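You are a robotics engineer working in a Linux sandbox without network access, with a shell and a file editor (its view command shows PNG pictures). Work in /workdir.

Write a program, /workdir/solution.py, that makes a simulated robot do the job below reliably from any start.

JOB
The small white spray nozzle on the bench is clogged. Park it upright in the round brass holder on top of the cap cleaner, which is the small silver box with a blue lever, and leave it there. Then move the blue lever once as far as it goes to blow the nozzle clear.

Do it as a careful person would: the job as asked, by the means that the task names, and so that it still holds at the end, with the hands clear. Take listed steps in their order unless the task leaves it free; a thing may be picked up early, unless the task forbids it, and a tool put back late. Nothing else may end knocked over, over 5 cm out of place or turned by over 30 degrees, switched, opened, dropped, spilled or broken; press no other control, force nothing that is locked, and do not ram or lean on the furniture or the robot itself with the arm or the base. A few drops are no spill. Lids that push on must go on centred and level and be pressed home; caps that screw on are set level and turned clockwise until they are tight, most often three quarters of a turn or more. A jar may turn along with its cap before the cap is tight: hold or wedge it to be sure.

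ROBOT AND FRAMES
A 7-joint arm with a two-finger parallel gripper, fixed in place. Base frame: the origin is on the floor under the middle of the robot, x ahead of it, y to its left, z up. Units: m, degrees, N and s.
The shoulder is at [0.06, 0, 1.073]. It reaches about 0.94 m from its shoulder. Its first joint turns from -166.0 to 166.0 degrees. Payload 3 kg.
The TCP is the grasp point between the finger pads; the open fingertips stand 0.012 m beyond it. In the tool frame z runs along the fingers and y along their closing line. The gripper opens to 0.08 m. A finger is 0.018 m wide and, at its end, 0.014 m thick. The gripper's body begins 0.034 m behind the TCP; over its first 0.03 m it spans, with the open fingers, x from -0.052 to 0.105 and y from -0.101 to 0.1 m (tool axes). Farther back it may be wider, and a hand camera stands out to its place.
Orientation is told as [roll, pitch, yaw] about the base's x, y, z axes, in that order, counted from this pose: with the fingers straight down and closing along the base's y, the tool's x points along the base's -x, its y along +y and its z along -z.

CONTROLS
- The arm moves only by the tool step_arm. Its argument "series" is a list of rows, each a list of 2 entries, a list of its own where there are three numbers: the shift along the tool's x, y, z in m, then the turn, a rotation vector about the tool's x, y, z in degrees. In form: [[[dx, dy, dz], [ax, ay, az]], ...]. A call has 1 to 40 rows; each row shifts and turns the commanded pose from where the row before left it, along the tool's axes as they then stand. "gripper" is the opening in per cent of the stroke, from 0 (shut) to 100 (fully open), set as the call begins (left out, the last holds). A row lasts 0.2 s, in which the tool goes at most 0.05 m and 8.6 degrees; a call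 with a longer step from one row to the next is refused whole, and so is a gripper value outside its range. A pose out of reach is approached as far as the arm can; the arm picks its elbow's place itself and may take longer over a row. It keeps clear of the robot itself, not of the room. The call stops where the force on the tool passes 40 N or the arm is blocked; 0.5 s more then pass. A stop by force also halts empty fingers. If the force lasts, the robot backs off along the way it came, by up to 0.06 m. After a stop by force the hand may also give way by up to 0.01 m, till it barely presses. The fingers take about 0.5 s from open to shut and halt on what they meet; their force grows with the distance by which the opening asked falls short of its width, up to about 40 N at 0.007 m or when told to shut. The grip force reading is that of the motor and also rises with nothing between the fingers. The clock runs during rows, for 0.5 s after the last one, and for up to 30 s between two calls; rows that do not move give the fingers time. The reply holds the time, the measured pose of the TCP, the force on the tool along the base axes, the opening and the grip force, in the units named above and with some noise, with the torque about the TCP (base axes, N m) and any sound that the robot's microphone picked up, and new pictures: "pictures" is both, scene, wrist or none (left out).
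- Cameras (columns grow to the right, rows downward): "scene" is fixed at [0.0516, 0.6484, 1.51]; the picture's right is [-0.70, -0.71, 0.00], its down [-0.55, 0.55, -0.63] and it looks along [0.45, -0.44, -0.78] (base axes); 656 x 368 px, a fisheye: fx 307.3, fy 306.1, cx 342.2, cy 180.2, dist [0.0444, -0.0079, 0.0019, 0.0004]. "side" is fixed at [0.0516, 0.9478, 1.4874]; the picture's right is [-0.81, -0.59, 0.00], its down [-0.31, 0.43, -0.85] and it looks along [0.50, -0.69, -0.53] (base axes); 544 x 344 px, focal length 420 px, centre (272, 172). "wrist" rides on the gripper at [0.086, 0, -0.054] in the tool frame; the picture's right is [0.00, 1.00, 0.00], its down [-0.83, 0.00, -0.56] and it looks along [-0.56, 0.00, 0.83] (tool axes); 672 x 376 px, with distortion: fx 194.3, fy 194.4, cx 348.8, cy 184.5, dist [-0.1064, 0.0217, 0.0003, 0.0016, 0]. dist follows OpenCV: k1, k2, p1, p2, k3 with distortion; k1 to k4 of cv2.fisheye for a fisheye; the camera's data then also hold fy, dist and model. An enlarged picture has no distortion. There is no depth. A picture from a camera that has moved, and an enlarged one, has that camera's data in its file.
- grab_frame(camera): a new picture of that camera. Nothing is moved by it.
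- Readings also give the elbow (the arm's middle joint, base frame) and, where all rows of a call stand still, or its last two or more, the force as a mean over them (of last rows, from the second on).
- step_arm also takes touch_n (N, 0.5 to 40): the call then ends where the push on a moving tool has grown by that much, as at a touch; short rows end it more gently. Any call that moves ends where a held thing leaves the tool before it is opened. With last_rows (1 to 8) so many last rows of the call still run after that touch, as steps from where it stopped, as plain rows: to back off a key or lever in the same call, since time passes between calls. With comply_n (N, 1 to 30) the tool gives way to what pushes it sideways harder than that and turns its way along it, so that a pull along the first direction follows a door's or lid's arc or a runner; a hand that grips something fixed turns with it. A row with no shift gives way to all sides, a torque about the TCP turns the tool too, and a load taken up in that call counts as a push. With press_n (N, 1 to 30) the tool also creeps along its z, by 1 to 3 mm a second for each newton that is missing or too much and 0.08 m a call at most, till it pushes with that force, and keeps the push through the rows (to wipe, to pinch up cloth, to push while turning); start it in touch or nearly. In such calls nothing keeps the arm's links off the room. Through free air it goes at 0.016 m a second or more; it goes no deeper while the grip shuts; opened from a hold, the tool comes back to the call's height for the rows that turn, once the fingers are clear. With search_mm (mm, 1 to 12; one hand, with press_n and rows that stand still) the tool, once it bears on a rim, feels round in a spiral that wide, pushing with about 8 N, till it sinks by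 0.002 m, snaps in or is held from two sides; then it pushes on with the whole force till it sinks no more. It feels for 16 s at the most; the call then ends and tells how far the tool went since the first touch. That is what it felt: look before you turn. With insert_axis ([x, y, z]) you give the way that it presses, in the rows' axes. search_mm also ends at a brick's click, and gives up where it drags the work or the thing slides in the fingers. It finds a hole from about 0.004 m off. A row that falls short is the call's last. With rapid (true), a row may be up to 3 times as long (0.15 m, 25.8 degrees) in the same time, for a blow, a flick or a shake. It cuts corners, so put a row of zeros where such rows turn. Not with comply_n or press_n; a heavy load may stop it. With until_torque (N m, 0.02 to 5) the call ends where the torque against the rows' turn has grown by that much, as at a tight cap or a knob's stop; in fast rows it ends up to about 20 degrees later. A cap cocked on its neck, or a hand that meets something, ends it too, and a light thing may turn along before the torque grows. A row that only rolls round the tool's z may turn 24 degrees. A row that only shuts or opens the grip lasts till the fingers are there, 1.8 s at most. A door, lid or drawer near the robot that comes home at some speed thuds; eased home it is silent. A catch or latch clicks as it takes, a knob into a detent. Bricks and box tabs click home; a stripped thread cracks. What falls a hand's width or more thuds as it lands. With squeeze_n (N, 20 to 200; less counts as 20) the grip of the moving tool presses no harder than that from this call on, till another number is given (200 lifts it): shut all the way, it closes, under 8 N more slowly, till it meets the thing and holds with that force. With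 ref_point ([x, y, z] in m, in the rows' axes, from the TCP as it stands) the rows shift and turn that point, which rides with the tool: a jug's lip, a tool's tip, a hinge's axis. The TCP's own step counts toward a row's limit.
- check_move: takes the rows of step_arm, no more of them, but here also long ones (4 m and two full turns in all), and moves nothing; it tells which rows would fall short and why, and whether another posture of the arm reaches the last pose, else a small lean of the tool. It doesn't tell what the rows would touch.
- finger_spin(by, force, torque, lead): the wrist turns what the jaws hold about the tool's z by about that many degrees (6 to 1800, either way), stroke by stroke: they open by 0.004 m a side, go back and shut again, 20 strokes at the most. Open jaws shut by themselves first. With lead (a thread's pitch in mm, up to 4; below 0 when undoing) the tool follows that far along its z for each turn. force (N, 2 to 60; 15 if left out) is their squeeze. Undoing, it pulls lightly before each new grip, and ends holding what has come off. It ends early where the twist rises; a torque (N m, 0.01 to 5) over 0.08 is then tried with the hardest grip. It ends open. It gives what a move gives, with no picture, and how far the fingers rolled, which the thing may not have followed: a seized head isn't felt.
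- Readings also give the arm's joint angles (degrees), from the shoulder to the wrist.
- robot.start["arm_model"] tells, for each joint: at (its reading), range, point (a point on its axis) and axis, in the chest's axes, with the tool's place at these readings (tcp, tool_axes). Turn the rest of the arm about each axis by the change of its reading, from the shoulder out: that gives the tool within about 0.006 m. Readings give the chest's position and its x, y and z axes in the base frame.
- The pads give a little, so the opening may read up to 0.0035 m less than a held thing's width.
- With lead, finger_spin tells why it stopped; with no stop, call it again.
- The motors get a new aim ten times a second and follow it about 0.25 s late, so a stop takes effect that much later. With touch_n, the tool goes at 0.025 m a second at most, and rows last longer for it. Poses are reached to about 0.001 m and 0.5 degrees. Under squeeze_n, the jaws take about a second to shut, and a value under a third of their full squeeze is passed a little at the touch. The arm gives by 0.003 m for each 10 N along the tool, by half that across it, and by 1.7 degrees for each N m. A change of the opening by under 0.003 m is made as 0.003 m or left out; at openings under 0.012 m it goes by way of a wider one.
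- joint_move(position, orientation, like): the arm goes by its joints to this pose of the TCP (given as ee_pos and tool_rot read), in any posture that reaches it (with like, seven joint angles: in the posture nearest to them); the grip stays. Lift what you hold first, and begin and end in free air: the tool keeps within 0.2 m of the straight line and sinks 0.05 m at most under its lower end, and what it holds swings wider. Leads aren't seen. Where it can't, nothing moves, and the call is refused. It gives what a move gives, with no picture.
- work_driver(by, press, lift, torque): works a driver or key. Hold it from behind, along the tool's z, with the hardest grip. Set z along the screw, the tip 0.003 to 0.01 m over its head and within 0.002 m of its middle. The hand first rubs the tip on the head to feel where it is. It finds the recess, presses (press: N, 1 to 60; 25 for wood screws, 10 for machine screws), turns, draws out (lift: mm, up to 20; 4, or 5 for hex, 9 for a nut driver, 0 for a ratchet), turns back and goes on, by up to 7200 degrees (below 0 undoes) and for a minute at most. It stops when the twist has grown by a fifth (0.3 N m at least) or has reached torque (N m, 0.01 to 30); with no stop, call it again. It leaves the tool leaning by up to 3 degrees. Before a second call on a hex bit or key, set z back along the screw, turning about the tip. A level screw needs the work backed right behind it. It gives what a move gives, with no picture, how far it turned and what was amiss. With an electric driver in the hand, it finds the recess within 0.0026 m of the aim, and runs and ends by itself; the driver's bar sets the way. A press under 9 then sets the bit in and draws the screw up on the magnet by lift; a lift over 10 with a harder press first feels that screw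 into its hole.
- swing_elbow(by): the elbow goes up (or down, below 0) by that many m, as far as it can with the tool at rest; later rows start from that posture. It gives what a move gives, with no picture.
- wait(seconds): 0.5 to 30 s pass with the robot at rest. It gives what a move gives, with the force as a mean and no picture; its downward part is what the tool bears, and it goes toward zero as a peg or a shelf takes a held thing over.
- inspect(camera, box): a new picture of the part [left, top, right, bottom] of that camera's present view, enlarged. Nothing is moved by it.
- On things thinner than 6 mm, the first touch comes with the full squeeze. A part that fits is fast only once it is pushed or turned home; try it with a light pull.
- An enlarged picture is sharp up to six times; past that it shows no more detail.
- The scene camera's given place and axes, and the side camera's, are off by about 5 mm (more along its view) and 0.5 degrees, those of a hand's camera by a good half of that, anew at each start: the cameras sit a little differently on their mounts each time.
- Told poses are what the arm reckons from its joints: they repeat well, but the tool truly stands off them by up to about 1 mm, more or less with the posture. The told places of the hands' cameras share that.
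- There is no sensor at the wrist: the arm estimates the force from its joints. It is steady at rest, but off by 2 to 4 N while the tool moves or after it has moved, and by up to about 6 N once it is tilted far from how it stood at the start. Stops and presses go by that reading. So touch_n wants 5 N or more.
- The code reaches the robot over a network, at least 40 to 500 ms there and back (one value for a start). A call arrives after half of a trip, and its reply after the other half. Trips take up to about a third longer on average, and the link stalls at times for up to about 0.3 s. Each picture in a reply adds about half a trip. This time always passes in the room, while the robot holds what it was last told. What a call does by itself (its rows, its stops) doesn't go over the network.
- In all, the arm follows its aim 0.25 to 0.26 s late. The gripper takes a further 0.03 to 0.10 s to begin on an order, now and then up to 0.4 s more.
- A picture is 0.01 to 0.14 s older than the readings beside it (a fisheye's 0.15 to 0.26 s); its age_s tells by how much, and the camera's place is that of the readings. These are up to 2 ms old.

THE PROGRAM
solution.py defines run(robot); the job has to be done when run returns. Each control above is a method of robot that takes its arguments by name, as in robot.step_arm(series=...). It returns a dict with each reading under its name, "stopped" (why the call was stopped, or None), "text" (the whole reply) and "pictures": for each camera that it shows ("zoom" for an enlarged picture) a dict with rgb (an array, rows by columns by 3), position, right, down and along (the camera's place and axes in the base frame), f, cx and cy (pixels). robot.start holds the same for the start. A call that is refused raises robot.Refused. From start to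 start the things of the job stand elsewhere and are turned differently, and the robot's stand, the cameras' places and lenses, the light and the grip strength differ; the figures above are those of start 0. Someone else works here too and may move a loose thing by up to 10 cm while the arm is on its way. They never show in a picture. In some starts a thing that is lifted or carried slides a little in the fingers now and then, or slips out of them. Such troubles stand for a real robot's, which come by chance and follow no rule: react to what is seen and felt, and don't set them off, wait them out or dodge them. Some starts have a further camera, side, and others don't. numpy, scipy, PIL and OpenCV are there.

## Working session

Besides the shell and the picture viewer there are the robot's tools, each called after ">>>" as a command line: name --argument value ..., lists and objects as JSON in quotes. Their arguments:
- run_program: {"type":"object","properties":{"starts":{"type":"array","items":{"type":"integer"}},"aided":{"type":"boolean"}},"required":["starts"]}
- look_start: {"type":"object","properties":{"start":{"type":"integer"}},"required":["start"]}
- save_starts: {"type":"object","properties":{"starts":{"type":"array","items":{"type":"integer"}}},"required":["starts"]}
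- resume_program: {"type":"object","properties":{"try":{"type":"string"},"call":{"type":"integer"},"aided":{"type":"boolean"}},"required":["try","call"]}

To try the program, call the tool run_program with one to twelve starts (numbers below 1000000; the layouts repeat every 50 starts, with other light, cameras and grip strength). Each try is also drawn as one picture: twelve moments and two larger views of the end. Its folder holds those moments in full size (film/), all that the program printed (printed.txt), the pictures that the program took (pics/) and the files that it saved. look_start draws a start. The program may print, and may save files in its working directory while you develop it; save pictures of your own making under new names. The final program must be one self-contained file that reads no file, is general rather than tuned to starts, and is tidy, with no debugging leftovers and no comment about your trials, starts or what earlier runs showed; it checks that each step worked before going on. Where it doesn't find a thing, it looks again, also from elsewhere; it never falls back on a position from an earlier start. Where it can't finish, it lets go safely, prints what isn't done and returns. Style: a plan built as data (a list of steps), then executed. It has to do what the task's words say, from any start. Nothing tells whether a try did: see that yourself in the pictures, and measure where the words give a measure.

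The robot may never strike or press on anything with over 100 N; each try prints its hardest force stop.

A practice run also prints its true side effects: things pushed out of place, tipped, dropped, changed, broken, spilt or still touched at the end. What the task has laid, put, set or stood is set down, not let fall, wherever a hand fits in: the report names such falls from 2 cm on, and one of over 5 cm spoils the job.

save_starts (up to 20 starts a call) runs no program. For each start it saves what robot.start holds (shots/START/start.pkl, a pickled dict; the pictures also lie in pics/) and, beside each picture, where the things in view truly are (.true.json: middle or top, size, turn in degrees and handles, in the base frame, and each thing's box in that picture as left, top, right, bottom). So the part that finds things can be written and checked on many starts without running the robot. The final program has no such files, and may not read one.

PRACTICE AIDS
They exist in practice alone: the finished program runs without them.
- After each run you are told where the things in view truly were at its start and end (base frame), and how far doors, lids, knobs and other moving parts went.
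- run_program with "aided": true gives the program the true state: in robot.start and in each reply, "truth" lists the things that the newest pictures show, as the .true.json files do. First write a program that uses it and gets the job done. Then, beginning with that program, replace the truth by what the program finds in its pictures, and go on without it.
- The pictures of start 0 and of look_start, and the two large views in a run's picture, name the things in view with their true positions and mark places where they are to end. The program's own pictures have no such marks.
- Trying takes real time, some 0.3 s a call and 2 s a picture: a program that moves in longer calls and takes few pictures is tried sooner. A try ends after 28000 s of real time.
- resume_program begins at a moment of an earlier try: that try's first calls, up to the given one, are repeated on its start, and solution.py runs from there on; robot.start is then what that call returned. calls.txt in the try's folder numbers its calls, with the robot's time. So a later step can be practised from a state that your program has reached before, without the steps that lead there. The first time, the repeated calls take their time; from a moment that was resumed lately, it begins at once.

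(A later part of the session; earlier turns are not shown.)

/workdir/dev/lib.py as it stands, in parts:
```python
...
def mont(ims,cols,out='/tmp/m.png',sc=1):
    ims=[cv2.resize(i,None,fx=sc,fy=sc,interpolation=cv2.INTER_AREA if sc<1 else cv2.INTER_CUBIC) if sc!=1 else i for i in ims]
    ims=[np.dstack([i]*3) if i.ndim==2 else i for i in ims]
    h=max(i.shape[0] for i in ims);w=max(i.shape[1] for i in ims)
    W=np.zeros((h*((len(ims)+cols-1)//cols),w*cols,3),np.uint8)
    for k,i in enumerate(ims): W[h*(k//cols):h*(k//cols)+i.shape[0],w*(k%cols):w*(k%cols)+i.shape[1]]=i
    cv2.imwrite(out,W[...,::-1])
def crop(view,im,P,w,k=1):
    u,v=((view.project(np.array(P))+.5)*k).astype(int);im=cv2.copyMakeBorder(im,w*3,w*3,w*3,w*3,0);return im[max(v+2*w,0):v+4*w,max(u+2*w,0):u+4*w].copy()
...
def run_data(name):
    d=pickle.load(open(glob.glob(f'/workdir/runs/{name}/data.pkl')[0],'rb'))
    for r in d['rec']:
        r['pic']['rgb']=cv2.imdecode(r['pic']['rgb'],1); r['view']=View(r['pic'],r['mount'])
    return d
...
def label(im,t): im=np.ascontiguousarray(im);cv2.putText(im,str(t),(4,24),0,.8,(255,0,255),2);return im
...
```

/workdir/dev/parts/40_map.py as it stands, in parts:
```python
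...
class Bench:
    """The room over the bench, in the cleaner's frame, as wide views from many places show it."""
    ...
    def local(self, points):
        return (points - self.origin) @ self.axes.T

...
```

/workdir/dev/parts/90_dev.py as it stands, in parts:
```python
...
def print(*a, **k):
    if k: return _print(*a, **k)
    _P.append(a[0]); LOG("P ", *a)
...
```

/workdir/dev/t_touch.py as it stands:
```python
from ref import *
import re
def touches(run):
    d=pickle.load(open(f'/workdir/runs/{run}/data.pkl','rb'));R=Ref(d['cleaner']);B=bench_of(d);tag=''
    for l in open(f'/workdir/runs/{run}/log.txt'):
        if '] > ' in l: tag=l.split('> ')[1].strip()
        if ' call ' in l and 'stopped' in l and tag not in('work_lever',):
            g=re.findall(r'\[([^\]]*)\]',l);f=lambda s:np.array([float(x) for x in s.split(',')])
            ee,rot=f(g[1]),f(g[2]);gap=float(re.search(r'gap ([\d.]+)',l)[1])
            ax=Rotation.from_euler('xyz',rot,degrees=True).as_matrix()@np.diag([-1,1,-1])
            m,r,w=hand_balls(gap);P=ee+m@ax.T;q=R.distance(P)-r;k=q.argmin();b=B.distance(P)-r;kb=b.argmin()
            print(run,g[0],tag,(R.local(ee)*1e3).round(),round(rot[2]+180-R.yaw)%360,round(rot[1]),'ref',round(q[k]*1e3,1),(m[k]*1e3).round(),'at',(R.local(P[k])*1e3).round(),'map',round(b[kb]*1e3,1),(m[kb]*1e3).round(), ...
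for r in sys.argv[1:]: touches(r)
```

>>> run_program --starts '[1,7,18,26,28,29]' --aided true

```text
start 1: the program ran to its end; ended at 276 s after 126 calls; force stops 0; side effects: none; picture: runs/017_start1/film.png
truly, at the start (base frame, m): clogged nozzle middle [0.387, 0.507, 0.887], turned -107.0 degrees; cap cleaner spigot top [0.297, 0.537, 0.944], turned -135.0 degrees; cap cleaner air lever middle [0.341, 0.503, 0.977], turned to -0.0 degrees (shut 0.0, open 35.0); ink bottle cap middle [0.028, 0.58, 1.021], turned -45.0 degrees; ink bottle middle [0.028, 0.58, 0.947], turned -45.0 degrees; ink mixer cup middle [0.156, 0.735, 0.975], slid to -0.0 (shut 0.0, open 0.005); ink bottle middle [-0.028, 0.636, 0.947], turned -45.0 degrees; ink mixer switch middle [0.072, 0.694, 0.906], turned to -0.0 degrees (shut 0.0, open 50.0); clogged caps dish middle [0.394, 0.243, 0.888], turned -45.0 degrees
truly, at the end (base frame, m): clogged nozzle middle [0.296, 0.538, 0.951], turned -131.0 degrees; cap cleaner spigot top [0.297, 0.537, 0.944], turned -135.0 degrees; cap cleaner air lever middle [0.341, 0.503, 0.977], turned to -0.0 degrees (shut 0.0, open 35.0); ink bottle cap middle [0.028, 0.58, 1.021], turned -45.0 degrees; ink bottle middle [0.028, 0.58, 0.947], turned -45.0 degrees; ink bottle cap middle [-0.028, 0.636, 1.021], turned -45.0 degrees; ink mixer cup middle [0.156, 0.735, 0.975], slid to -0.0 (shut 0.0, open 0.005); ink bottle middle [-0.028, 0.636, 0.947], turned -45.0 degrees; ink mixer switch middle [0.072, 0.694, 0.906], turned to -0.0 degrees (shut 0.0, open 50.0); clogged caps dish middle [0.394, 0.243, 0.888], turned -45.0 degrees
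truly, parts that move: cap cleaner air lever turns from 0 (shut) to 35 (open) degrees: -0 at the start, -0 to 35 on the way, -0 at the end; ink mixer cup slides from 0 (shut) to 5 (open) mm: -0 at the start, -0 to -0 on the way, -0 at the end; ink mixer switch turns from 0 (shut) to 50 (open) degrees: -0 at the start, -0 to -0 on the way, -0 at the end; compressor switch turns from 0 (shut) to 50 (open) degrees: -0 at the start, -0 to -0 on the way, -0 at the end; compressor drain valve turns from 0 (shut) to 90 (open) degrees: 0 at the start, 0 to 0 on the way, 0 at the end; black tint pump slides from 0 (shut) to 13 (open) mm: -0 at the start, -0 to -0 on the way, -0 at the end; right aerosol bench drawer slides from 0 (shut) to 360 (open) mm: 0 at the start, 0 to 0 on the way, 0 at the end
275.9 1 s been moved once to its stop.

start 7: the program ran to its end; ended at 304 s after 135 calls; force stops 0; side effects: none; picture: runs/017_start7/film.png
truly, at the start (base frame, m): clogged nozzle middle [0.013, 0.672, 0.887], turned -28.0 degrees; cap cleaner spigot top [0.368, 0.537, 0.944], turned -135.0 degrees; cap cleaner air lever middle [0.412, 0.503, 0.977], turned to -0.0 degrees (shut 0.0, open 35.0); compressor switch middle [0.747, 0.28, 1.059], turned to -0.0 degrees (shut 0.0, open 50.0)
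truly, at the end (base frame, m): clogged nozzle middle [0.368, 0.537, 0.951], turned -25.0 degrees; cap cleaner spigot top [0.368, 0.537, 0.944], turned -135.0 degrees; cap cleaner air lever middle [0.412, 0.503, 0.977], turned to -0.0 degrees (shut 0.0, open 35.0); ink bottle cap middle [0.099, 0.58, 1.021], turned -45.0 degrees; clogged caps dish middle [0.349, 0.358, 0.888], turned -45.0 degrees; ink bottle middle [0.099, 0.58, 0.947], turned -45.0 degrees; ink bottle cap middle [0.042, 0.636, 1.021], turned -45.0 degrees; ink mixer cup middle [0.226, 0.735, 0.975], slid to -0.0 (shut 0.0, open 0.005); ink bottle middle [0.042, 0.636, 0.947], turned -45.0 degrees; ink mixer switch middle [0.142, 0.694, 0.906], turned to -0.0 degrees (shut 0.0, open 50.0)
truly, parts that move: cap cleaner air lever turns from 0 (shut) to 35 (open) degrees: -0 at the start, -0 to 35 on the way, -0 at the end; compressor switch turns from 0 (shut) to 50 (open) degrees: -0 at the start, -0 to -0 on the way, -0 at the end; ink mixer cup slides from 0 (shut) to 5 (open) mm: -0 at the start, -0 to -0 on the way, -0 at the end; ink mixer switch turns from 0 (shut) to 50 (open) degrees: -0 at the start, -0 to -0 on the way, -0 at the end; compressor drain valve turns from 0 (shut) to 90 (open) degrees: 0 at the start, 0 to 0 on the way, 0 at the end; black tint pump slides from 0 (shut) to 13 (open) mm: -0 at the start, -0 to -0 on the way, -0 at the end; blue tint pump slides from 0 (shut) to 13 (open) mm: -0 at the start, -0 to -0 on the way, -0 at the end; yellow tint pump slides from 0 (shut) to 13 (open) mm: -0 at the start, -0 to -0 on the way, -0 at the end
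303.5 2 s been moved once to its stop.

start 18: the program ran to its end; ended at 226 s after 107 calls; force stops 0; side effects: none; picture: runs/017_start18/film.png
truly, at the start (base frame, m): clogged nozzle middle [0.192, 0.668, 0.887], turned 55.0 degrees; cap cleaner spigot top [0.403, 0.573, 0.944], turned -135.0 degrees; cap cleaner air lever middle [0.448, 0.538, 0.977], turned to -0.0 degrees (shut 0.0, open 35.0); compressor switch middle [0.782, 0.316, 1.059], turned to -0.0 degrees (shut 0.0, open 50.0); clogged caps dish middle [0.424, 0.31, 0.888], turned -45.0 degrees
truly, at the end (base frame, m): clogged nozzle middle [0.402, 0.573, 0.951], turned 60.0 degrees; cap cleaner spigot top [0.403, 0.573, 0.944], turned -135.0 degrees; cap cleaner air lever middle [0.448, 0.538, 0.977], turned to -0.0 degrees (shut 0.0, open 35.0); ink bottle cap middle [0.134, 0.615, 1.021], turned -45.0 degrees; ink bottle middle [0.134, 0.615, 0.947], turned -45.0 degrees; ink bottle cap middle [0.078, 0.672, 1.021], turned -45.0 degrees; clogged caps dish middle [0.424, 0.31, 0.888], turned -45.0 degrees; ink mixer cup middle [0.262, 0.771, 0.975], slid to -0.0 (shut 0.0, open 0.005); ink bottle middle [0.078, 0.672, 0.947], turned -45.0 degrees; ink mixer switch middle [0.178, 0.729, 0.906], turned to -0.0 degrees (shut 0.0, open 50.0)
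truly, parts that move: cap cleaner air lever turns from 0 (shut) to 35 (open) degrees: -0 at the start, -0 to 35 on the way, -0 at the end; compressor switch turns from 0 (shut) to 50 (open) degrees: -0 at the start, -0 to -0 on the way, -0 at the end; ink mixer cup slides from 0 (shut) to 5 (open) mm: -0 at the start, -0 to -0 on the way, -0 at the end; ink mixer switch turns from 0 (shut) to 50 (open) degrees: -0 at the start, -0 to -0 on the way, -0 at the end; compressor drain valve turns from 0 (shut) to 90 (open) degrees: 0 at the start, 0 to 0 on the way, 0 at the end; black tint pump slides from 0 (shut) to 13 (open) mm: -0 at the start, -0 to -0 on the way, -0 at the end; right aerosol bench drawer slides from 0 (shut) to 360 (open) mm: 0 at the start, 0 to 0 on the way, 0 at the end; middle aerosol bench drawer slides from 0 (shut) to 360 (open) mm: 0 at the start, 0 to 0 on the way, 0 at the end
225.4 1 s been moved once to its stop.

start 26: the program ran to its end; ended at 564 s after 243 calls; force stops 2, the hardest at 46 N; side effects: none; picture: runs/017_start26/film.png
truly, at the start (base frame, m): clogged nozzle middle [0.506, 0.294, 0.887], turned 92.0 degrees; cap cleaner spigot top [0.64, 0.12, 0.944], turned 180.0 degrees; cap cleaner air lever middle [0.647, 0.064, 0.977], turned to -0.0 degrees (shut 0.0, open 35.0); ink bottle cap middle [0.48, 0.34, 1.021], turned -90.0 degrees; ink bottle cap middle [0.48, 0.42, 1.021], turned -90.0 degrees; ink bottle middle [0.48, 0.34, 0.947], turned -90.0 degrees; clogged caps dish middle [0.5, -0.117, 0.888], turned -90.0 degrees
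truly, at the end (base frame, m): clogged nozzle middle [0.488, 0.129, 0.887], turned -154.0 degrees; cap cleaner spigot top [0.64, 0.12, 0.944], turned 180.0 degrees; cap cleaner air lever middle [0.647, 0.064, 0.977], turned to -0.0 degrees (shut 0.0, open 35.0); clogged caps dish middle [0.5, -0.117, 0.888], turned -90.0 degrees; ink bottle cap middle [0.48, 0.34, 1.021], turned -90.0 degrees; ink bottle middle [0.48, 0.34, 0.947], turned -90.0 degrees; ink bottle cap middle [0.48, 0.42, 1.021], turned -90.0 degrees; right aerosol bench drawer middle [0.619, -0.05, 0.747], slid to 0.0 (shut 0.0, open 0.36); ink bottle middle [0.48, 0.42, 0.947], turned -90.0 degrees; ink mixer cup middle [0.68, 0.36, 0.975], slid to -0.0 (shut 0.0, open 0.005); ink mixer switch middle [0.592, 0.39, 0.906], turned to -0.0 degrees (shut 0.0, open 50.0)
truly, parts that move: cap cleaner air lever turns from 0 (shut) to 35 (open) degrees: -0 at the start, -0 to -0 on the way, -0 at the end; ink mixer cup slides from 0 (shut) to 5 (open) mm: -0 at the start, -0 to -0 on the way, -0 at the end; ink mixer switch turns from 0 (shut) to 50 (open) degrees: -0 at the start, -0 to -0 on the way, -0 at the end; compressor switch turns from 0 (shut) to 50 (open) degrees: -0 at the start, -0 to -0 on the way, -0 at the end; compressor drain valve turns from 0 (shut) to 90 (open) degrees: 0 at the start, 0 to 0 on the way, 0 at the end; black tint pump slides from 0 (shut) to 13 (open) mm: -0 at the start, -0 to -0 on the way, -0 at the end; blue tint pump slides from 0 (shut) to 13 (open) mm: -0 at the start, -0 to -0 on the way, -0 at the end; yellow tint pump slides from 0 (shut) to 13 (open) mm: -0 at the start, -0 to -0 on the way, -0 at the end
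563.3 21 e holder; take the hand clear.

start 28: the program ran to its end; ended at 1056 s after 503 calls; force stops 0; side effects: none; picture: runs/017_start28/film.png
truly, at the start (base frame, m): clogged nozzle middle [0.379, -0.708, 0.887], turned -47.0 degrees; cap cleaner spigot top [0.37, -0.59, 0.944], turned 90.0 degrees; cap cleaner air lever middle [0.314, -0.597, 0.977], turned to -0.0 degrees (shut 0.0, open 35.0); compressor switch middle [-0.08, -0.676, 1.059], turned to -0.0 degrees (shut 0.0, open 50.0); compressor drain valve middle [-0.1, -0.633, 0.949], turned to 0.0 degrees (shut 0.0, open 90.0)
truly, at the end (base frame, m): clogged nozzle middle [0.373, -0.59, 0.951], turned -45.0 degrees; cap cleaner spigot top [0.37, -0.59, 0.944], turned 90.0 degrees; cap cleaner air lever middle [0.314, -0.597, 0.977], turned to -0.0 degrees (shut 0.0, open 35.0); ink bottle cap middle [0.59, -0.43, 1.021], turned -180.0 degrees; ink bottle middle [0.59, -0.43, 0.947], turned -180.0 degrees; ink bottle cap middle [0.67, -0.43, 1.021], turned -180.0 degrees; clogged caps dish middle [0.17, -0.531, 0.888], turned -180.0 degrees; ink mixer cup middle [0.61, -0.63, 0.975], slid to -0.0 (shut 0.0, open 0.005); ink bottle middle [0.67, -0.43, 0.947], turned -180.0 degrees; ink mixer switch middle [0.64, -0.541, 0.906], turned to -0.0 degrees (shut 0.0, open 50.0)
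truly, parts that move: cap cleaner air lever turns from 0 (shut) to 35 (open) degrees: -0 at the start, -0 to -0 on the way, -0 at the end; compressor switch turns from 0 (shut) to 50 (open) degrees: -0 at the start, -0 to -0 on the way, -0 at the end; compressor drain valve turns from 0 (shut) to 90 (open) degrees: 0 at the start, 0 to 0 on the way, 0 at the end; ink mixer cup slides from 0 (shut) to 5 (open) mm: -0 at the start, -0 to -0 on the way, -0 at the end; ink mixer switch turns from 0 (shut) to 50 (open) degrees: -0 at the start, -0 to -0 on the way, -0 at the end; black tint pump slides from 0 (shut) to 13 (open) mm: -0 at the start, -0 to -0 on the way, -0 at the end
1056.1 20 e holder; take the hand clear.

start 29: the program ran to its end; ended at 315 s after 143 calls; force stops 0; side effects: none; picture: runs/017_start29/film.png
truly, at the start (base frame, m): clogged nozzle middle [0.11, 0.692, 0.887], turned -76.0 degrees; cap cleaner spigot top [0.368, 0.537, 0.944], turned -135.0 degrees; cap cleaner air lever middle [0.412, 0.503, 0.977], turned to -0.0 degrees (shut 0.0, open 35.0); ink bottle cap middle [0.099, 0.58, 1.021], turned -45.0 degrees; ink bottle cap middle [0.042, 0.636, 1.021], turned -45.0 degrees; ink bottle middle [0.099, 0.58, 0.947], turned -45.0 degrees; ink bottle middle [0.042, 0.636, 0.947], turned -45.0 degrees; ink mixer switch middle [0.142, 0.694, 0.906], turned to -0.0 degrees (shut 0.0, open 50.0)
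truly, at the end (base frame, m): clogged nozzle middle [0.367, 0.538, 0.951], turned -83.0 degrees; cap cleaner spigot top [0.368, 0.537, 0.944], turned -135.0 degrees; cap cleaner air lever middle [0.412, 0.503, 0.977], turned to -0.0 degrees (shut 0.0, open 35.0); ink bottle cap middle [0.099, 0.58, 1.021], turned -45.0 degrees; ink bottle middle [0.099, 0.58, 0.947], turned -45.0 degrees; clogged caps dish middle [0.38, 0.327, 0.888], turned -45.0 degrees; ink bottle cap middle [0.042, 0.636, 1.021], turned -45.0 degrees; ink mixer cup middle [0.226, 0.735, 0.975], slid to -0.0 (shut 0.0, open 0.005); ink bottle middle [0.042, 0.636, 0.947], turned -45.0 degrees; ink mixer switch middle [0.142, 0.694, 0.906], turned to -0.0 degrees (shut 0.0, open 50.0)
truly, parts that move: cap cleaner air lever turns from 0 (shut) to 35 (open) degrees: -0 at the start, -0 to 35 on the way, -0 at the end; ink mixer switch turns from 0 (shut) to 50 (open) degrees: -0 at the start, -0 to -0 on the way, -0 at the end; ink mixer cup slides from 0 (shut) to 5 (open) mm: -0 at the start, -0 to -0 on the way, -0 at the end; compressor switch turns from 0 (shut) to 50 (open) degrees: -0 at the start, -0 to -0 on the way, -0 at the end; compressor drain valve turns from 0 (shut) to 90 (open) degrees: 0 at the start, 0 to 0 on the way, 0 at the end; black tint pump slides from 0 (shut) to 13 (open) mm: -0 at the start, -0 to -0 on the way, -0 at the end; blue tint pump slides from 0 (shut) to 13 (open) mm: -0 at the start, -0 to -0 on the way, -0 at the end; yellow tint pump slides from 0 (shut) to 13 (open) mm: -0 at the start, -0 to -0 on the way, -0 at the end
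314.7 1 s been moved once to its stop.
```

```bash
cd /workdir; cat > dev/sum.sh <<'E'
#!/bin/bash
# usage: sum.sh RUN[_startN] [pattern] [width] [lines]
case $1 in *_start*) G=/workdir/runs/$1;; *) G=/workdir/runs/$1_start*;; esac
for d in $G; do echo "== ${d##*/}"; grep -E "${2:-^.{9}(P |=  (choose_grasp|examine))|Error}" $d/log.txt | sed 's/ cpu.*//; s/np.float64//g; s/\.[0-9]\b//g; s/the force on the tool changed by as much as was asked/touch/; s/, / /g' | cut -c1-${3:-150} | head -${4:-40}; done
E
for s in 1 7 18 29; do dev/sum.sh 017_start$s; done; dev/sum.sh 017_start26 "" 150 30;  dev/sum.sh 017_start28 "" 150 36
```

```text
== 017_start1
== 017_start7
== 017_start18
== 017_start29
== 017_start26
== 017_start28
```

```bash
cd /workdir; cat > dev/sum.sh <<'E'
#!/bin/bash
# usage: sum.sh RUN[_startN] [pattern] [width] [lines]
case $1 in *_start*) G=/workdir/runs/$1;; *) G=/workdir/runs/$1_start*;; esac
P='\] (P |=  (choose_grasp|examine))|Error'
for d in $G; do echo "== ${d##*/}"; grep -E "${2:-$P}" $d/log.txt | sed 's/ cpu.*//; s/np.float64//g; s/\([0-9][0-9]\)\.[0-9]\b/\1/g; s/the force on the tool changed by as much as was asked/touch/; s/, / /g' | cut -c1-${3:-150} | head -${4:-40}; done
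E
for s in 1 7 18 29; do dev/sum.sh 017_start$s; done; dev/sum.sh 017_start26 "" 150 24;  dev/sum.sh 017_start28 "" 150 30
```

```text
== 017_start1
[  64] =  examine ([85 40 11] ([84 43 7.2] [-0.0 0.0 1.0]))
[  64] =  choose_grasp (([84 43 18] 191 10) 1 'gap' 26 'room' 5.4 1.08)
[  95] =  choose_grasp (([84 57 19] 1 -20) 1 'gap' 54 'room' 11 0.97)
[ 146] =  examine ([49 -149 7.3] ([49 -149 7.4] [0.0 -0.0 1.0]))
[ 146] =  choose_grasp (([49 -149 20] 46 35) 0 'gap' 26 'room' 52 0.02)
[ 187] =  examine ([-0.0 -0.3 72] ([-0.8 -0.7 71] [0.0 0.0 1.0]))
[ 230] =  examine ([-0.0 -0.3 72] ([-1.0 -1.0 72] [0.32 0.95 0.01]))
[ 230] P  Could not see that the nozzle has stayed in the holder: the nozzle does not stand in the holder.
[ 246] =  examine ([-0.5 -0.2 73] ([-0.8 -0.5 71] [-0.0 0.0 1.0]))
[ 259] =  examine ([-0.0 -0.3 72] ([-0.7 -0.5 71] [-0.0 0.0 1.0]))
[ 272] =  examine ([-0.0 -0.3 72] ([-0.8 -0.4 71] [-0.0 0.0 1.0]))
[ 275] P  The nozzle stands in the holder and the lever has been moved once to its stop.
== 017_start7
[  72] =  examine ([-346 -159 11] ([-344 -156 8.5] [-0.0 -0.0 1.0]))
[  72] =  choose_grasp (([-356 -132 20] 20 18) 1 'gap' 80 'room' 9.0 1.3)
[  84] P  Could not stand the nozzle where it can be taken: the pose is out of reach.
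[  99] =  examine ([-344 -156 8.5] ([-344 -156 9.1] [0.0 0.0 1.0]))
[  99] =  choose_grasp (([-356 -132 21] 20 18) 1 'gap' 80 'room' 8.9 1.31)
[ 119] P  Could not stand the nozzle where it can be taken: the fingers missed the nozzle.
[ 137] =  examine ([-356 -133 7.5] None)
[ 170] =  examine ([-323 -65 11] ([-323 -65 8.8] [-0.0 -0.0 1.0]))
[ 170] =  choose_grasp (([-336 -60 20] 250 10) 1 'gap' 54 'room' 19 0.7)
[ 208] =  examine ([-29 -150 8.0] ([-30 -150 7.8] [0.0 0.0 1.0]))
[ 208] =  choose_grasp (([-30 -150 20] 45 35) 0 'gap' 26 'room' 37 0.02)
[ 250] =  examine ([0.9 0.7 72] ([0.9 0.4 71] [-0.0 0.0 1.0]))
[ 299] =  examine ([0.9 0.7 72] ([0.7 0.5 71] [0.0 -0.0 1.0]))
[ 303] P  The nozzle stands in the holder and the lever has been moved once to its stop.
== 017_start18
[  71] =  examine ([-216 -84 11] ([-214 -85 7.6] [-0.0 0.0 1.0]))
[  71] =  choose_grasp (([-188 -77 19] 286 -10) 1 'gap' 80 'room' 3.5 1.55)
[  84] P  Could not stand the nozzle where it can be taken: there is no free way.
[  96] =  examine ([-214 -85 7.6] ([-214 -85 7.2] [0.0 0.0 1.0]))
[  96] =  choose_grasp (([-188 -77 18] 286 -10) 1 'gap' 80 'room' 3.3 1.57)
[ 138] =  examine ([-29 -148 7.0] ([-29 -148 7.7] [0.0 0.0 1.0]))
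[ 138] =  choose_grasp (([-29 -148 20] 46 35) 0 'gap' 26 'room' 37 0.02)
[ 173] =  examine ([0.3 -0.2 72] ([-0.6 -0.7 72] [0.0 0.0 1.0]))
[ 222] =  examine ([0.3 -0.2 72] ([-0.7 -0.5 71] [0.0 -0.0 1.0]))
[ 225] P  The nozzle stands in the holder and the lever has been moved once to its stop.
== 017_start29
[  67] =  examine ([-291 -76 11] ([-290 -76 7.5] [0.0 0.0 1.0]))
[  67] =  choose_grasp (([-317 -79 17] 96 0) 1 'gap' 80 'room' 7.8 1.25)
[  91] =  choose_grasp (([-317 -79 17] 96 0) 1 'gap' 80 'room' 7.8 1.25)
[ 113] P  Could not stand the nozzle where it can be taken: stopped in row 8: touch.
[ 126] =  examine ([-290 -76 7.5] None)
[ 152] =  examine ([-215 -113 11] ([-215 -112 7.3] [-0.0 0.0 1.0]))
[ 152] =  choose_grasp (([-189 -102 18] 286 10) 1 'gap' 80 'room' 0.4 2.71)
[ 177] =  choose_grasp (([-189 -102 18] 286 10) 1 'gap' 80 'room' 0.4 2.71)
[ 227] =  examine ([-29 -153 6.4] ([-29 -153 7.4] [0.0 0.0 1.0]))
[ 227] =  choose_grasp (([-29 -153 20] 46 35) 0 'gap' 26 'room' 38 0.02)
[ 266] =  examine ([0.5 -0.1 72] ([-0.7 -0.1 71] [0.0 -0.0 1.0]))
[ 311] =  examine ([0.5 -0.1 72] ([-0.6 -0.3 71] [-0.0 0.0 1.0]))
[ 314] P  The nozzle stands in the holder and the lever has been moved once to its stop.
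== 017_start26
[  79] =  examine ([-170 -137 11] ([-172 -137 7.4] [0.0 -0.0 1.0]))
[  79] =  choose_grasp (([-145 -143 20] 256 40) 0 'gap' 80 'room' 19 0.42)
[ 103] P  Could not park the nozzle in the holder: the nozzle slipped out of the fingers.
[ 114] =  examine ([-55 -56 7.5] None)
[ 146] =  examine ([-67 -149 11] ([-67 -149 7.5] [0.0 -0.0 1.0]))
[ 146] =  choose_grasp (([-67 -149 20] 271 35) 0 'gap' 26 'room' 24 0.03)
[ 155] P  Could not pick up the nozzle: the nozzle is no longer where it was.
[ 162] =  examine ([-67 -149 7.5] None)
[ 187] =  examine ([544 92 11] None)
[ 199] =  examine ([13 -179 11] ([13 -179 7.4] [0.0 0.0 1.0]))
[ 199] =  choose_grasp (([13 -179 20] 46 35) 0 'gap' 26 'room' 67 0.02)
[ 246] =  examine ([-0.1 -0.2 72] ([-0.4 0.1 71] [0.91 0.42 0.04]))
[ 246] P  Could not see that the nozzle stands in the holder: the nozzle does not stand in the holder.
[ 262] =  examine ([-0.3 0.4 72] ([-0.2 -0.1 71] [0.9 0.43 0.02]))
[ 262] =  choose_grasp (([-0.2 -0.1 80] 26 40) 2 'gap' 26 'room' 1.9 1.71)
[ 293] =  choose_grasp (([-0.2 -0.1 80] 26 40) 2 'gap' 26 'room' 1.9 1.71)
[ 314] P  Could not stand the nozzle where it can be taken: stopped in row 6: the force on the tool passed its limit at 40 N (the readings are from af
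[ 326] =  examine ([-0.2 -0.1 71] ([-0.4 -0.0 71] [0.9 0.43 0.03]))
[ 326] =  choose_grasp (([-1.3 2.8 79] 108 -10) 2 'gap' 26 'room' 1.5 2.06)
[ 363] P  Could not stand the nozzle where it can be taken: there is no free way.
[ 363] P  Could not find the nozzle: there is no free way.
[ 363] P  Could not find the nozzle: there is no free way.
[ 363] P  Could not find the nozzle: there is no free way.
[ 363] P  Could not find the nozzle: there is no free way.
== 017_start28
[  79] =  examine ([-8.5 117 11] ([-9.1 118 7.2] [-0.0 -0.0 1.0]))
[  79] =  choose_grasp (([15 130 17] 110 0) 1 'gap' 80 'room' 7.3 1.39)
[ 140] =  choose_grasp (([15 130 17] 110 0) 1 'gap' 80 'room' 7.3 1.39)
[ 177] P  Could not stand the nozzle where it can be taken: the nozzle is no longer where it was.
[ 192] =  examine ([-9.1 118 7.2] None)
[ 226] =  examine ([48 181 11] ([49 181 7.4] [-0.0 -0.0 1.0]))
[ 226] =  choose_grasp (([49 181 19] 185 18) 1 'gap' 26 'room' 21 0.44)
[ 280] =  examine ([70 -150 8.1] ([71 -150 7.9] [-0.0 0.0 1.0]))
[ 280] =  choose_grasp (([71 -150 20] 45 35) 0 'gap' 26 'room' 52 0.02)
[ 315] =  examine ([-0.4 -0.0 72] ([-1.9 -1.6 81] [0.0 0.0 1.0]))
[ 315] P  Could not see that the nozzle stands in the holder: the nozzle does not stand in the holder.
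[ 324] =  examine ([-0.2 0.0 74] ([-2.1 -1.4 81] [0.0 0.0 1.0]))
[ 324] =  choose_grasp (([-2.1 -1.4 94] 40 40) 0 'gap' 26 'room' 21 0.03)
[ 337] P  Could not pick up the nozzle: the fingers missed the nozzle.
[ 349] =  examine ([0.7 1.1 7.5] None)
[ 382] =  examine ([-3.8 -3.4 71] ([-1.6 -1.3 72] [-0.0 -0.0 1.0]))
[ 389] =  examine ([-0.4 -0.0 72] ([-1.9 -1.8 81] [0.0 0.0 1.0]))
[ 389] P  Could not see that the nozzle stands in the holder: the nozzle does not stand in the holder.
[ 398] =  examine ([-1.6 -1.3 72] ([-2.1 -1.8 81] [0.0 0.0 1.0]))
[ 398] =  choose_grasp (([-2.1 -1.8 94] 40 40) 0 'gap' 26 'room' 21 0.02)
[ 410] P  Could not pick up the nozzle: the fingers missed the nozzle.
[ 422] =  examine ([1.5 0.8 7.5] None)
[ 455] =  examine ([-4.0 -3.9 71] ([-1.7 -1.2 72] [-0.0 -0.0 1.0]))
[ 462] =  examine ([-0.4 -0.0 72] ([-1.7 -1.6 81] [0.0 0.0 1.0]))
[ 462] P  Could not see that the nozzle stands in the holder: the nozzle does not stand in the holder.
[ 471] =  examine ([-1.7 -1.2 72] ([-1.8 -1.8 81] [0.0 0.0 1.0]))
[ 471] =  choose_grasp (([-1.8 -1.8 94] 40 40) 0 'gap' 26 'room' 21 0.03)
[ 481] P  Could not pick up the nozzle: the fingers missed the nozzle.
[ 493] =  examine ([1.5 1.1 7.5] None)
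[ 519] =  examine ([8.4 19 11] None)
```

```bash
cd /workdir/dev; for s in 1 26 28; do grep -E "pic|find_pose|find_outlet|check_parked" ../runs/017_start$s/log.txt | grep -A4 "> check_parked" | sed 's/ cpu.*//' | cut -c1-230 | head -$((s==1?11:5)); done; cat > t_p.py <<'E'
from lib import *
ims=[]
for a in sys.argv[1:]:
    n,ks=a.split(':');d=run_data(n);B=Bench(d['cleaner'])
    for k in ks.split(','):
        r=d['rec'][int(k)];v=r['view'];c=np.array(r['truth']['centre']) if r['truth'] else d['rim']
        ims.append(label(crop(v,v.rgb,c,150),f"{n[9:]}:{k}"));print(n,k,r['tag'],(B.local(v.eye)*1e3).round(),(B.local(c)*1e3).round(1))
mont(ims,4)
E
```

```text
[ 178.4] > check_parked
[ 180.3]    pic 36 inspect
[ 187.4]    pic 37 inspect
[ 187.4] =  find_pose [([-0.8, -0.7, 71.7], [0.0, 0.0, 1.0], 0.68, 'err[0.2, -0.2, 0.9]t0'), ([-0.9, -0.7, 72.5], [0.31, 0.95, 0.01], 0.62, 'err[0.2, -0.2, 1.6]t0')]
[ 187.4] =  find_outlet {1: (0.53, [-0.8, 0.7, 0.0]), -1: (0.45, [-0.7, 0.7, 0.0])}
[ 218.3] > check_parked
[ 224.5]    pic 38 inspect
[ 230.9]    pic 39 inspect
[ 230.9] =  find_pose [([-0.8, -0.6, 71.6], [-0.0, 0.0, 1.0], 0.64, 'err[0.3, -0.2, 0.8]t0'), ([-1.0, -1.0, 72.7], [0.32, 0.95, 0.01], 0.65, 'err[-0.1, -0.3, 1.8]t0')]
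[ 230.9] =  find_outlet {1: (0.39, [-0.9, 0.3, 0.0]), -1: (0.19, [-0.9, 0.3, -0.0])}
--
[ 236.9] > check_parked
[ 238.9]    pic 46 inspect
[ 246.2]    pic 47 inspect
[ 246.2] =  find_pose [([-0.4, -0.1, 71.7], [-0.0, 0.0, 1.0], 0.56, 'err[1.0, 0.1, 1.2]t0'), ([-0.4, 0.1, 71.8], [0.91, 0.42, 0.04], 0.66, 'err[1.2, 0.0, 1.3]t0')]
[ 246.2] =  find_outlet {1: (0.22, [-0.4, 0.9, 0.2]), -1: (0.07, [-0.4, 0.9, -0.2])}
[ 310.9] > check_parked
[ 312.6]    pic 47 inspect
[ 315.8]    pic 48 inspect
[ 315.8] =  find_pose [([-1.9, -1.6, 81.5], [0.0, 0.0, 1.0], 0.59, 'err[0.2, 0.7, 9.8]t0'), ([-1.5, -1.0, 82.6], [0.67, 0.74, -0.0], 0.48, 'err[-0.1, 0.1, 10.9]t0')]
[ 315.8] =  find_outlet {1: (0.12, [-0.9, -0.5, 0.0]), -1: (0.17, [-0.9, -0.5, 0.0])}
```

```bash
cd /workdir/dev; python3 t_p.py 017_start1:36,37,38,39 017_start26:46,47 017_start28:47,48
```

```text
017_start1 36 examine [ -1.   0. 233.] [-1.1 -0.7 70.9]
017_start1 37 examine [-105.  -64.  177.] [-1.1 -0.7 70.9]
017_start1 38 examine [ -2.  -1. 234.] [-1.1 -0.7 70.9]
017_start1 39 examine [-105.  -64.  177.] [-1.1 -0.7 70.9]
017_start26 46 examine [ -2.  -1. 231.] [-0.3 -1.1 70.5]
017_start26 47 examine [-103.  -62.  176.] [-0.3 -1.1 70.5]
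017_start28 47 examine [ -3.  -0. 233.] [-1.7 -0.9 71.7]
017_start28 48 examine [110. 115. 210.] [-1.7 -0.9 71.7]
```

View /tmp/m.png

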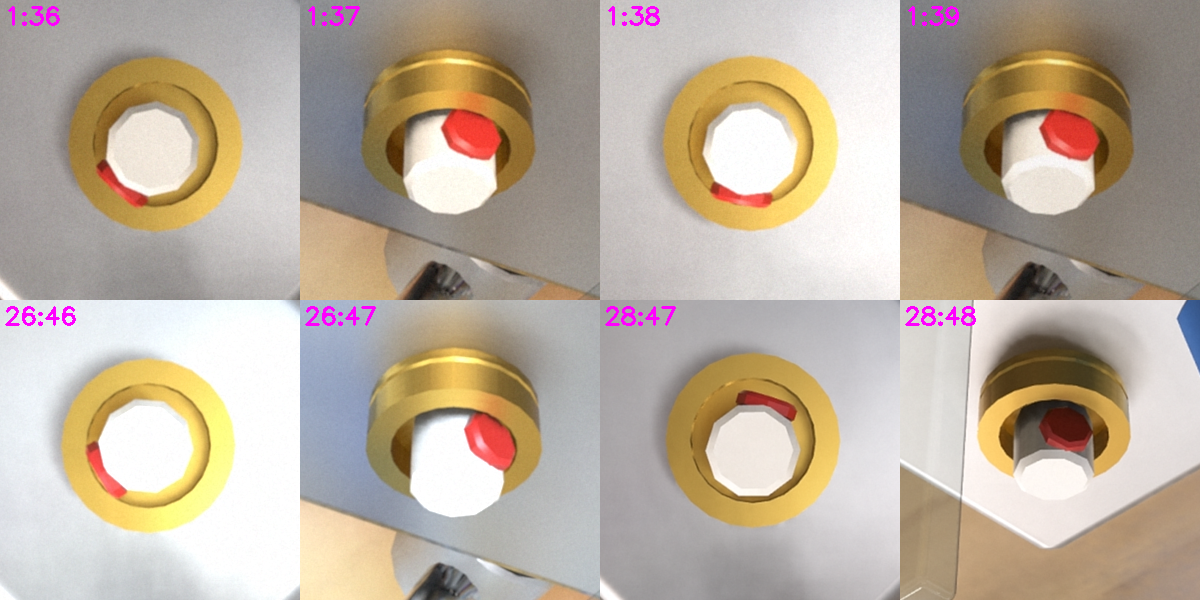

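```bash
cd /workdir; f(){ awk -v a=$2 -v b=$3 '{t=substr($0,2,6)+0} t>=a&&t<=b' runs/$1/log.txt | grep -vE "pic |match1|fit1|\] > " | sed 's/ cpu.*//; s/np.float64//g; s/\([0-9][0-9]\)\.[0-9]\b/\1/g; s/the force on the tool changed by as much as was asked.*/touch/; s/, / /g' | cut -c1-200; echo; }; declare -f f > dev/f.sh; f 017_start7 72 120; f 017_start18 72 84.9;  f 017_start26 293 315;  f 017_start26 340 363.9 | head -14
```

```text
[  72]    call 39 24 {} [-0.0334 0.6272 0.9975] [-0.2 -15 45] F [0.2 1.0 -0.5] gap 0.0256 [-34 -21 132 112 4.6 43 52] 
[  72] =  find_pose [([-344 -156 8.5] [-0.0 -0.0 1.0] 0.77 'err[0.5 -0.4 0.9]t0') ([-344 -157 8.8] [0.69 0.73 0.01] 0.57 'err[0.2 -0.6 1.2]t0')]
[  72] =  find_outlet {1: (0.75 [-0.4 -0.9 -0.0]) -1: (0.42 [-0.4 -0.9 -0.0])}
[  72] =  examine ([-346 -159 11] ([-344 -156 8.5] [-0.0 -0.0 1.0]))
[  72] =  choose_grasp (([-356 -132 20] 20 18) 1 'gap' 80 'room' 9.0 1.3)
[  72] =  way (([-322 -118 244] 240 35) 'room' [38 61] [27] 'z' [118 118 118 181 244 244 244])
[  77]    call 41 10 {} [0.0571 0.6832 1.1244] [0.3 35 15] F [0.6 -1.2 -1.7] gap 0.0256 [-74 -40 137 62 55 106 56] 
[  80]    call 42 7 {'gripper': 100} [0.057 0.6833 1.1243] [0.3 35 15] F [0.5 -1.1 -1.6] gap 0.08 [-74 -40 137 62 55 106 56] 
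[  80] =  way (([-414 -227 227] 225 0) 'room' [62 98] [45] 'z' [244 244 244 236 227 227 227])
[  83]    call 44 8 {} [-0.0643 0.6733 1.1097] [0.0 5.5 2.2] F [1.5 -1.1 0.2] gap 0.08 [-51 -28 140 79 23 78 85]  out of reach approached as far as the arm can: row 6 (row 6: the arm would meet the ro
[  84]    call 45 5 {} [-0.0384 0.6758 1.1127] [-0.3 11 5.1] F [-0.1 0.1 0.0] gap 0.08 [-53 -29 138 79 30 81 77] 
[  84] !  look_round the pose is out of reach
[  84] !  present_nozzle the pose is out of reach
[  84] P  Could not stand the nozzle where it can be taken: the pose is out of reach.
[  84] =  way (([-355 -197 124] 75 35) 'room' [54 47] [45] 'z' [233 233 233 165 124 124 124])
[  91]    call 46 29 {} [-0.0233 0.6503 1.004] [0.0 34 -150] F [0.5 0.9 0.7] gap 0.08 [-45 -22 145 108 -29 46 -86] 
[  94]    call 47 7 {'gripper': 32} [-0.0233 0.6503 1.0041] [0.0 34 -150] F [0.5 0.9 0.6] gap 0.0256 [-45 -22 145 108 -29 46 -86] 
[  94] =  way (([-345 -94 115] 90 -15) 'room' [47 38] [20] 'z' [124 144 144 228 143 143 115])
[  99]    call 49 17 {} [0.058 0.7153 0.9949] [0.0 -14 -135] F [0.0 0.3 -0.4] gap 0.0256 [-68 -50 137 62 39 91 -151] 
[  99] =  find_pose [([-344 -156 9.1] [0.0 0.0 1.0] 0.78 'err[0.8 -0.3 1.5]t0') ([-344 -156 9.0] [0.8 0.6 0.01] 0.51 'err[0.7 -0.4 1.4]t0')]
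[  99] =  find_outlet {1: (0.38 [-0.4 -0.9 0.0]) -1: (0.39 [-0.4 -0.9 0.0])}
[  99] =  examine ([-344 -156 8.5] ([-344 -156 9.1] [0.0 0.0 1.0]))
[  99] =  choose_grasp (([-356 -132 21] 20 18) 1 'gap' 80 'room' 8.9 1.31)
[ 103]    call 51 7 {'gripper': 100} [0.0579 0.7153 0.9948] [0.0 -14 -135] F [-0.3 0.2 0.3] gap 0.08 [-68 -50 137 62 39 91 -151] 
[ 103] =  way (([-356 -132 33] 20 18) 'room' [38 8.9] [8.9] 'z' [115 124 132 153 167 48 33])
[ 108]    call 52 20 {} [0.0205 0.7093 0.9284] [0.1 15 149] F [0.0 1.5 1.3] gap 0.08 [-47 -61 119 72 36 79 -71] 
[ 110]    call 53 6 {'touch_n': 9} [0.022 0.6972 0.9132] [-0.3 18 155] F [-0.5 0.9 0.9] gap 0.08 [-51 -52 134 78 19 70 -69] 
[ 110] =  check_place ([0.0 0.0 0.0] 'err[-79 -49 1.5]t0')
[ 111]    call 54 3 {} [0.0221 0.6973 0.9123] [0.0 17 155] F [-0.2 1.5 0.5] gap 0.08 [-51 -52 134 78 20 70 -70] 
[ 113]    call 55 3 {} [0.023 0.6979 0.9129] [0.1 18 154] F [0.7 1.0 0.4] gap 0.08 [-51 -52 134 78 19 70 -69] 
[ 114]    call 56 3 {} [0.023 0.6979 0.9128] [0.1 18 154] F [0.5 1.3 0.3] gap 0.08 [-51 -52 134 78 19 70 -69] 
[ 116]    call 57 9 {'touch_n': 7} [0.0217 0.6969 0.9007] [-0.2 18 155] F [-0.8 1.0 1.4] gap 0.08 [-51 -53 134 79 20 69 -69] 
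[ 119]    call 58 7 {'gripper': 0.0 'squeeze_n': 30} [0.0217 0.6969 0.9007] [-0.2 18 155] F [-0.8 0.8 1.3] gap 0.0 [-51 -53 134 79 20 69 -69] 
[ 119] !  take the fingers missed the nozzle
[ 119] !  present_nozzle the fingers missed the nozzle
[ 119] P  Could not stand the nozzle where it can be taken: the fingers missed the nozzle.

[  76]    call 42 10 {} [0.1552 0.6887 1.1239] [-0.2 35 149] F [1.2 0.2 2.1] gap 0.0261 [79 46 27 46 -48 111 -57] 
[  78]    call 43 7 {'gripper': 100} [0.1548 0.6892 1.1246] [-0.2 35 150] F [1.9 -1.0 2.8] gap 0.0799 [79 46 27 46 -48 111 -57] 
[  78] =  way (([-118 -58 226] 16 0) 'room' [50 67] [30] 'z' [244 244 244 235 226 226 226])
[  81]    call 45 8 {} [0.2795 0.6172 1.1065] [-0.1 0.1 149] F [-0.5 0.2 -1.4] gap 0.0799 [38 21 38 89 -14 74 -71] 
[  81] =  way (([-163 -170 226] 301 0) 'room' [67 60] [60] 'z' [226 226 226 226 226 226 226])
[  84]    call 47 12 {} [0.1667 0.5714 1.1063] [0.1 0.2 75] F [0.9 1.6 1.2] gap 0.0799 [44 5.5 35 107 -3.3 68 6.8] 
[  84] !  way there is no free way
[  84] !  look_round there is no free way
[  84] !  present_nozzle there is no free way
[  84] P  Could not stand the nozzle where it can be taken: there is no free way.
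[  84] =  way (([-211 -79 131] 241 18) 'room' [60 35] [34] 'z' [226 226 226 178 131 131 131])

[ 293]    call 134 6 {} [0.5642 0.252 1.1373] [-0.1 -15 -60] F [1.0 -2.8 0.0] gap 0.0799 [11 0.7 20 108 -16 72 96] 
[ 293] =  choose_grasp (([-0.2 -0.1 80] 26 40) 2 'gap' 26 'room' 1.9 1.71)
[ 303]    call 136 7 {'gripper': 32} [0.5642 0.252 1.1372] [-0.1 -15 -59] F [1.1 -2.7 0.0] gap 0.0265 [11 0.7 20 108 -16 72 96] 
[ 303] =  way (([-0.2 -0.1 92] 26 40) 'room' [62 4.0] [4.0] 'z' [256 252 252 194 102 95 92])
[ 310]    call 137 29 {} [0.6267 0.1301 0.9759] [0.1 41 128] F [0.1 -1.4 -0.9] gap 0.0265 [4.2 10 17 124 -61 49 -64] 
[ 312]    call 138 6 {'touch_n': 9} [0.6393 0.1206 0.973] [-0.6 39 115] F [0.3 -1.5 -0.7] gap 0.0265 [5.0 15 16 118 -54 58 -59] stopped in row 6: the force on the tool passed its limit at 40 N (the re
[ 314]    call 139 6 {} [0.6265 0.1303 0.9757] [0.4 41 129] F [2.8 -2.7 -2.2] gap 0.0265 [4.4 10 17 124 -60 49 -64] 
[ 314] !  take stopped in row 6: the force on the tool passed its limit at 40 N (the readings are from after the stop)
[ 314] !  present_nozzle stopped in row 6: the force on the tool passed its limit at 40 N (the readings are from after the stop)
[ 314] P  Could not stand the nozzle where it can be taken: stopped in row 6: the force on the tool passed its limit at 40 N (the readings are from after the stop).
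[ 314] =  way (([-29 -30 137] 46 35) 'room' [30 54] [30] 'z' [95 95 95 116 137 137 137])

[ 340]    call 147 17 {'touch_n': 9} [0.6434 0.1214 0.9719] [0.3 -10 -162] F [0.2 1.5 1.2] gap 0.0265 [-0.7 20 14 105 -6.5 65 -181] 
[ 340] =  check_place ([0.0 0.0 0.0] 'err[1.1 0.1 1.3]t0')
[ 341]    call 148 3 {} [0.6439 0.121 0.9722] [-0.2 -10 -162] F [-0.1 1.6 1.4] gap 0.0265 [-0.9 20 14 105 -6.1 65 -181] 
[ 343]    call 149 8 {'touch_n': 7} [0.644 0.1206 0.9629] [0.0 -10 -162] F [-1.1 0.2 2.7] gap 0.0265 [-0.9 20 14 105 -6.3 64 -181] stopped in row 8: touch
[ 346]    call 150 7 {'gripper': 0.0 'squeeze_n': 30} [0.6444 0.1207 0.964] [0.0 -10 -162] F [-1.2 0.1 3.4] gap 0.0136 [-0.9 20 14 105 -6.3 64 -181] 
[ 348]    call 151 6 {} [0.6442 0.1211 0.9747] [-0.1 -10 -162] F [0.2 0.1 0.2] gap 0.0136 [-1.0 19 14 105 -6.1 65 -181] 
[ 348] =  check_load ([0.5 0.7 11] 'err[2.9 0.0 1.4]t0')
[ 348] =  way (([-10 -150 30] 131 -10) 'room' [5.4 28] [6.5] 'z' [94 147 154 182 85 64 30])
[ 352]    call 153 13 {'touch_n': 9} [0.6392 0.132 1.0289] [-0.2 -8.2 -165] F [0.1 -0.8 -0.6] gap 0.0136 [-0.9 15 15 103 -4.0 69 -178] 
[ 356]    call 154 19 {} [0.4914 0.1316 0.9095] [0.3 -9.8 -140] F [0.6 -0.1 1.5] gap 0.0133 [2.4 3.2 15 139 -6.6 46 -196] 
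[ 359]    call 155 15 {'touch_n': 6} [0.4911 0.1317 0.9047] [0.0 -9.9 -139] F [-0.1 1.0 2.1] gap 0.0133 [2.3 3.8 15 139 -6.6 45 -197] stopped in row 6: touch
[ 361]    call 156 7 {'gripper': 32} [0.4911 0.1318 0.9046] [0.0 -9.9 -139] F [0.0 1.0 1.9] gap 0.0263 [2.3 3.8 15 139 -6.6 45 -197] 
[ 363]    call 157 7 {} [0.4911 0.1316 0.9206] [0.0 -9.9 -139] F [-0.4 0.4 -1.5] gap 0.0263 [2.3 1.8 15 139 -5.6 48 -198] 
[ 363] =  lower_and_release True
```

```bash
cd /workdir; dev/sum.sh 017 "check_load \(|check_place \(|fit_cup|wait F" 120 9; cd dev; python3 t_touch.py 017_start{1,7,18,26,29} | grep -v lower_and | cut -c5-200
```

```text
== 017_start1
[  57] =  fit_cup ([-0.2 -0.2 0.0] (1.0) [0.0 0.5 7.1])
[ 112] =  check_place ([0.1 -0.1 0.6] 'err[0.2 -0.2 1.0]t0')
[ 122] =  check_load ([3.7 0.1 12] 'err[0.8 -0.9 0.3]t0')
[ 154] =  check_place ([0.2 -0.1 0.3] 'err[-0.2 0.2 0.9]t0')
[ 162] =  check_load ([-7.3 0.1 10] 'err[0.2 -0.6 0.9]t0')
[ 167] =  check_load ([-6.8 -0.0 10] 'err[1.2 -0.6 0.7]t0')
[ 207]    wait F [0.6 -1.5 7.7] {}
[ 211]    wait F [4.2 3.9 9.9] {}
== 017_start18
[  57] =  fit_cup ([0.1 -0.4 0.0] (1.0) [0.7 -0.5 7.2])
[ 109] =  check_place ([0.2 -0.0 0.1] 'err[1.3 -0.2 0.5]t0')
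[ 118] =  check_load ([1.3 0.0 12] 'err[0.9 0.9 -0.2]t0')
[ 144] =  check_place ([0.3 -0.0 0.0] 'err[1.3 -0.3 0.9]t0')
[ 150] =  check_load ([-7.5 -0.3 11] 'err[0.8 -0.3 0.4]t0')
[ 156] =  check_load ([-7.7 -0.2 11] 'err[1.1 0.1 0.4]t0')
[ 194]    wait F [1.7 -0.2 5.0] {}
[ 198]    wait F [2.2 -0.8 9.5] {}
[ 202]    wait F [4.4 3.4 15] {}
== 017_start26
[  66] =  fit_cup ([-0.2 0.1 0.0] (0.993118789460924) [0.8 -0.2 7.5])
[  88] =  check_place ([-0.3 -0.4 0.4] 'err[0.1 -0.6 1.3]t0')
[  98] =  check_load ([-7.2 -0.2 9.5] 'err[0.5 -0.2 0.6]t1')
[ 207] =  check_place ([0.5 -0.2 0.5] 'err[0.9 0.0 1.4]t0')
[ 218] =  check_load ([-7.5 -0.7 9.9] 'err[1.2 -0.2 0.7]t0')
[ 224] =  check_load ([-7.3 -0.7 9.8] 'err[0.9 0.2 1.2]t0')
[ 340] =  check_place ([0.0 0.0 0.0] 'err[1.1 0.1 1.3]t0')
[ 348] =  check_load ([0.5 0.7 11] 'err[2.9 0.0 1.4]t0')
[ 393] =  check_place ([0.1 -0.2 0.5] 'err[0.3 -0.4 1.0]t0')
== 017_start28
[  72] =  fit_cup ([0.4 0.0 0.0] (1.0) [-0.3 0.1 6.3])
[ 246] =  check_place ([0.1 -0.1 0.1] 'err[-0.2 -0.3 -0.2]t0')
[ 255] =  check_load ([-3.9 -0.2 11] 'err[-0.3 0.2 -1.2]t0')
[ 284] =  check_place ([0.2 0.3 0.0] 'err[-0.1 0.1 0.3]t0')
[ 294] =  check_load ([-6.9 0.9 11] 'err[-0.8 -0.6 0.4]t0')
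[ 300] =  check_load ([-6.1 0.7 11] 'err[-1.9 -1.7 1.9]t1')
[ 328] =  check_place ([-3.2 -2.1 0.4] 'err[-2.7 -1.6 10]t0')
[ 402] =  check_place ([-3.1 -2.4 0.4] 'err[-2.7 -1.5 10]t0')
[ 475] =  check_place ([-3.0 -2.5 0.4] 'err[-2.9 -1.6 10]t0')
== 017_start29
[  56] =  fit_cup ([0.3 -0.5 0.0] (1.0) [-1.4 1.2 7.2])
[ 194] =  check_place ([0.0 0.0 0.0] 'err[-1.4 0.6 0.5]t0')
[ 203] =  check_load ([0.9 0.3 12] 'err[-0.3 1.2 -0.9]t0')
[ 234] =  check_place ([0.1 0.0 0.2] 'err[-0.2 0.4 0.8]t0')
[ 242] =  check_load ([-7.3 -0.8 10] 'err[-0.7 0.9 0.6]t0')
[ 247] =  check_load ([-7.3 -0.7 10] 'err[-0.7 1.4 0.3]t0')
[ 288]    wait F [0.1 0.6 6.0] {}
[ 292]    wait F [1.6 1.4 11] {}
== 017_start7
[  61] =  fit_cup ([1.1 -0.1 0.0] (1.0) [0.4 -0.3 6.4])
[ 110] =  check_place ([0.0 0.0 0.0] 'err[-79 -49 1.5]t0')
[ 179] =  check_place ([0.0 0.4 -0.2] 'err[0.6 0.3 1.0]t0')
[ 188] =  check_load ([-1.9 -0.2 12] 'err[1.4 0.3 -0.3]t0')
[ 213] =  check_place ([0.7 -0.5 -0.0] 'err[0.6 -1.1 0.2]t0')
[ 223] =  check_load ([-8.0 0.0 10] 'err[0.9 -0.2 -0.8]t0')
[ 229] =  check_load ([-7.9 0.5 10] 'err[0.8 -1.3 -0.9]t0')
[ 270]    wait F [1.6 2.6 4.9] {}
[ 274]    wait F [2.8 3.0 10] {}
start26  103.2 park [-56. -57. 105.] 356 40 ref 27.2 [  7. -91. -46.] at [-73.  36. 145.] map 27.3 [  7. -91. -46.] F -0.8, -1.2, 0.2
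start26  312.3 take [-1. -2. 93.] 27 40 ref 5.1 [  7. -74. -46.] at [-56.  53. 133.] map 5.2 [  7. -74. -46.] F 0.3, -1.5, -0.7
start26  343.9 check_place [-1.  3. 82.] 108 -10 ref 0.1 [ 6. 16.  8.] at [13. 12. 73.] map 1.5 [ 6. 16.  8.] F -1.1, 0.2, 2.7
start26  463.8 check_place [-3. -1. 92.] 217 -21 ref 5.0 [ -7.  74. -46.] at [-56.  52. 139.] map 5.2 [ -7.  74. -46.] F -1.6, 0.9, 0.7
start29  111.7 take [-318.  -76.   37.] 95 0 ref 0.8 [ 6. 50.  8.] at [-268.  -66.   29.] map 3.2 [ 6. 50.  8.] F -1.3, 0.9, 1.0
```

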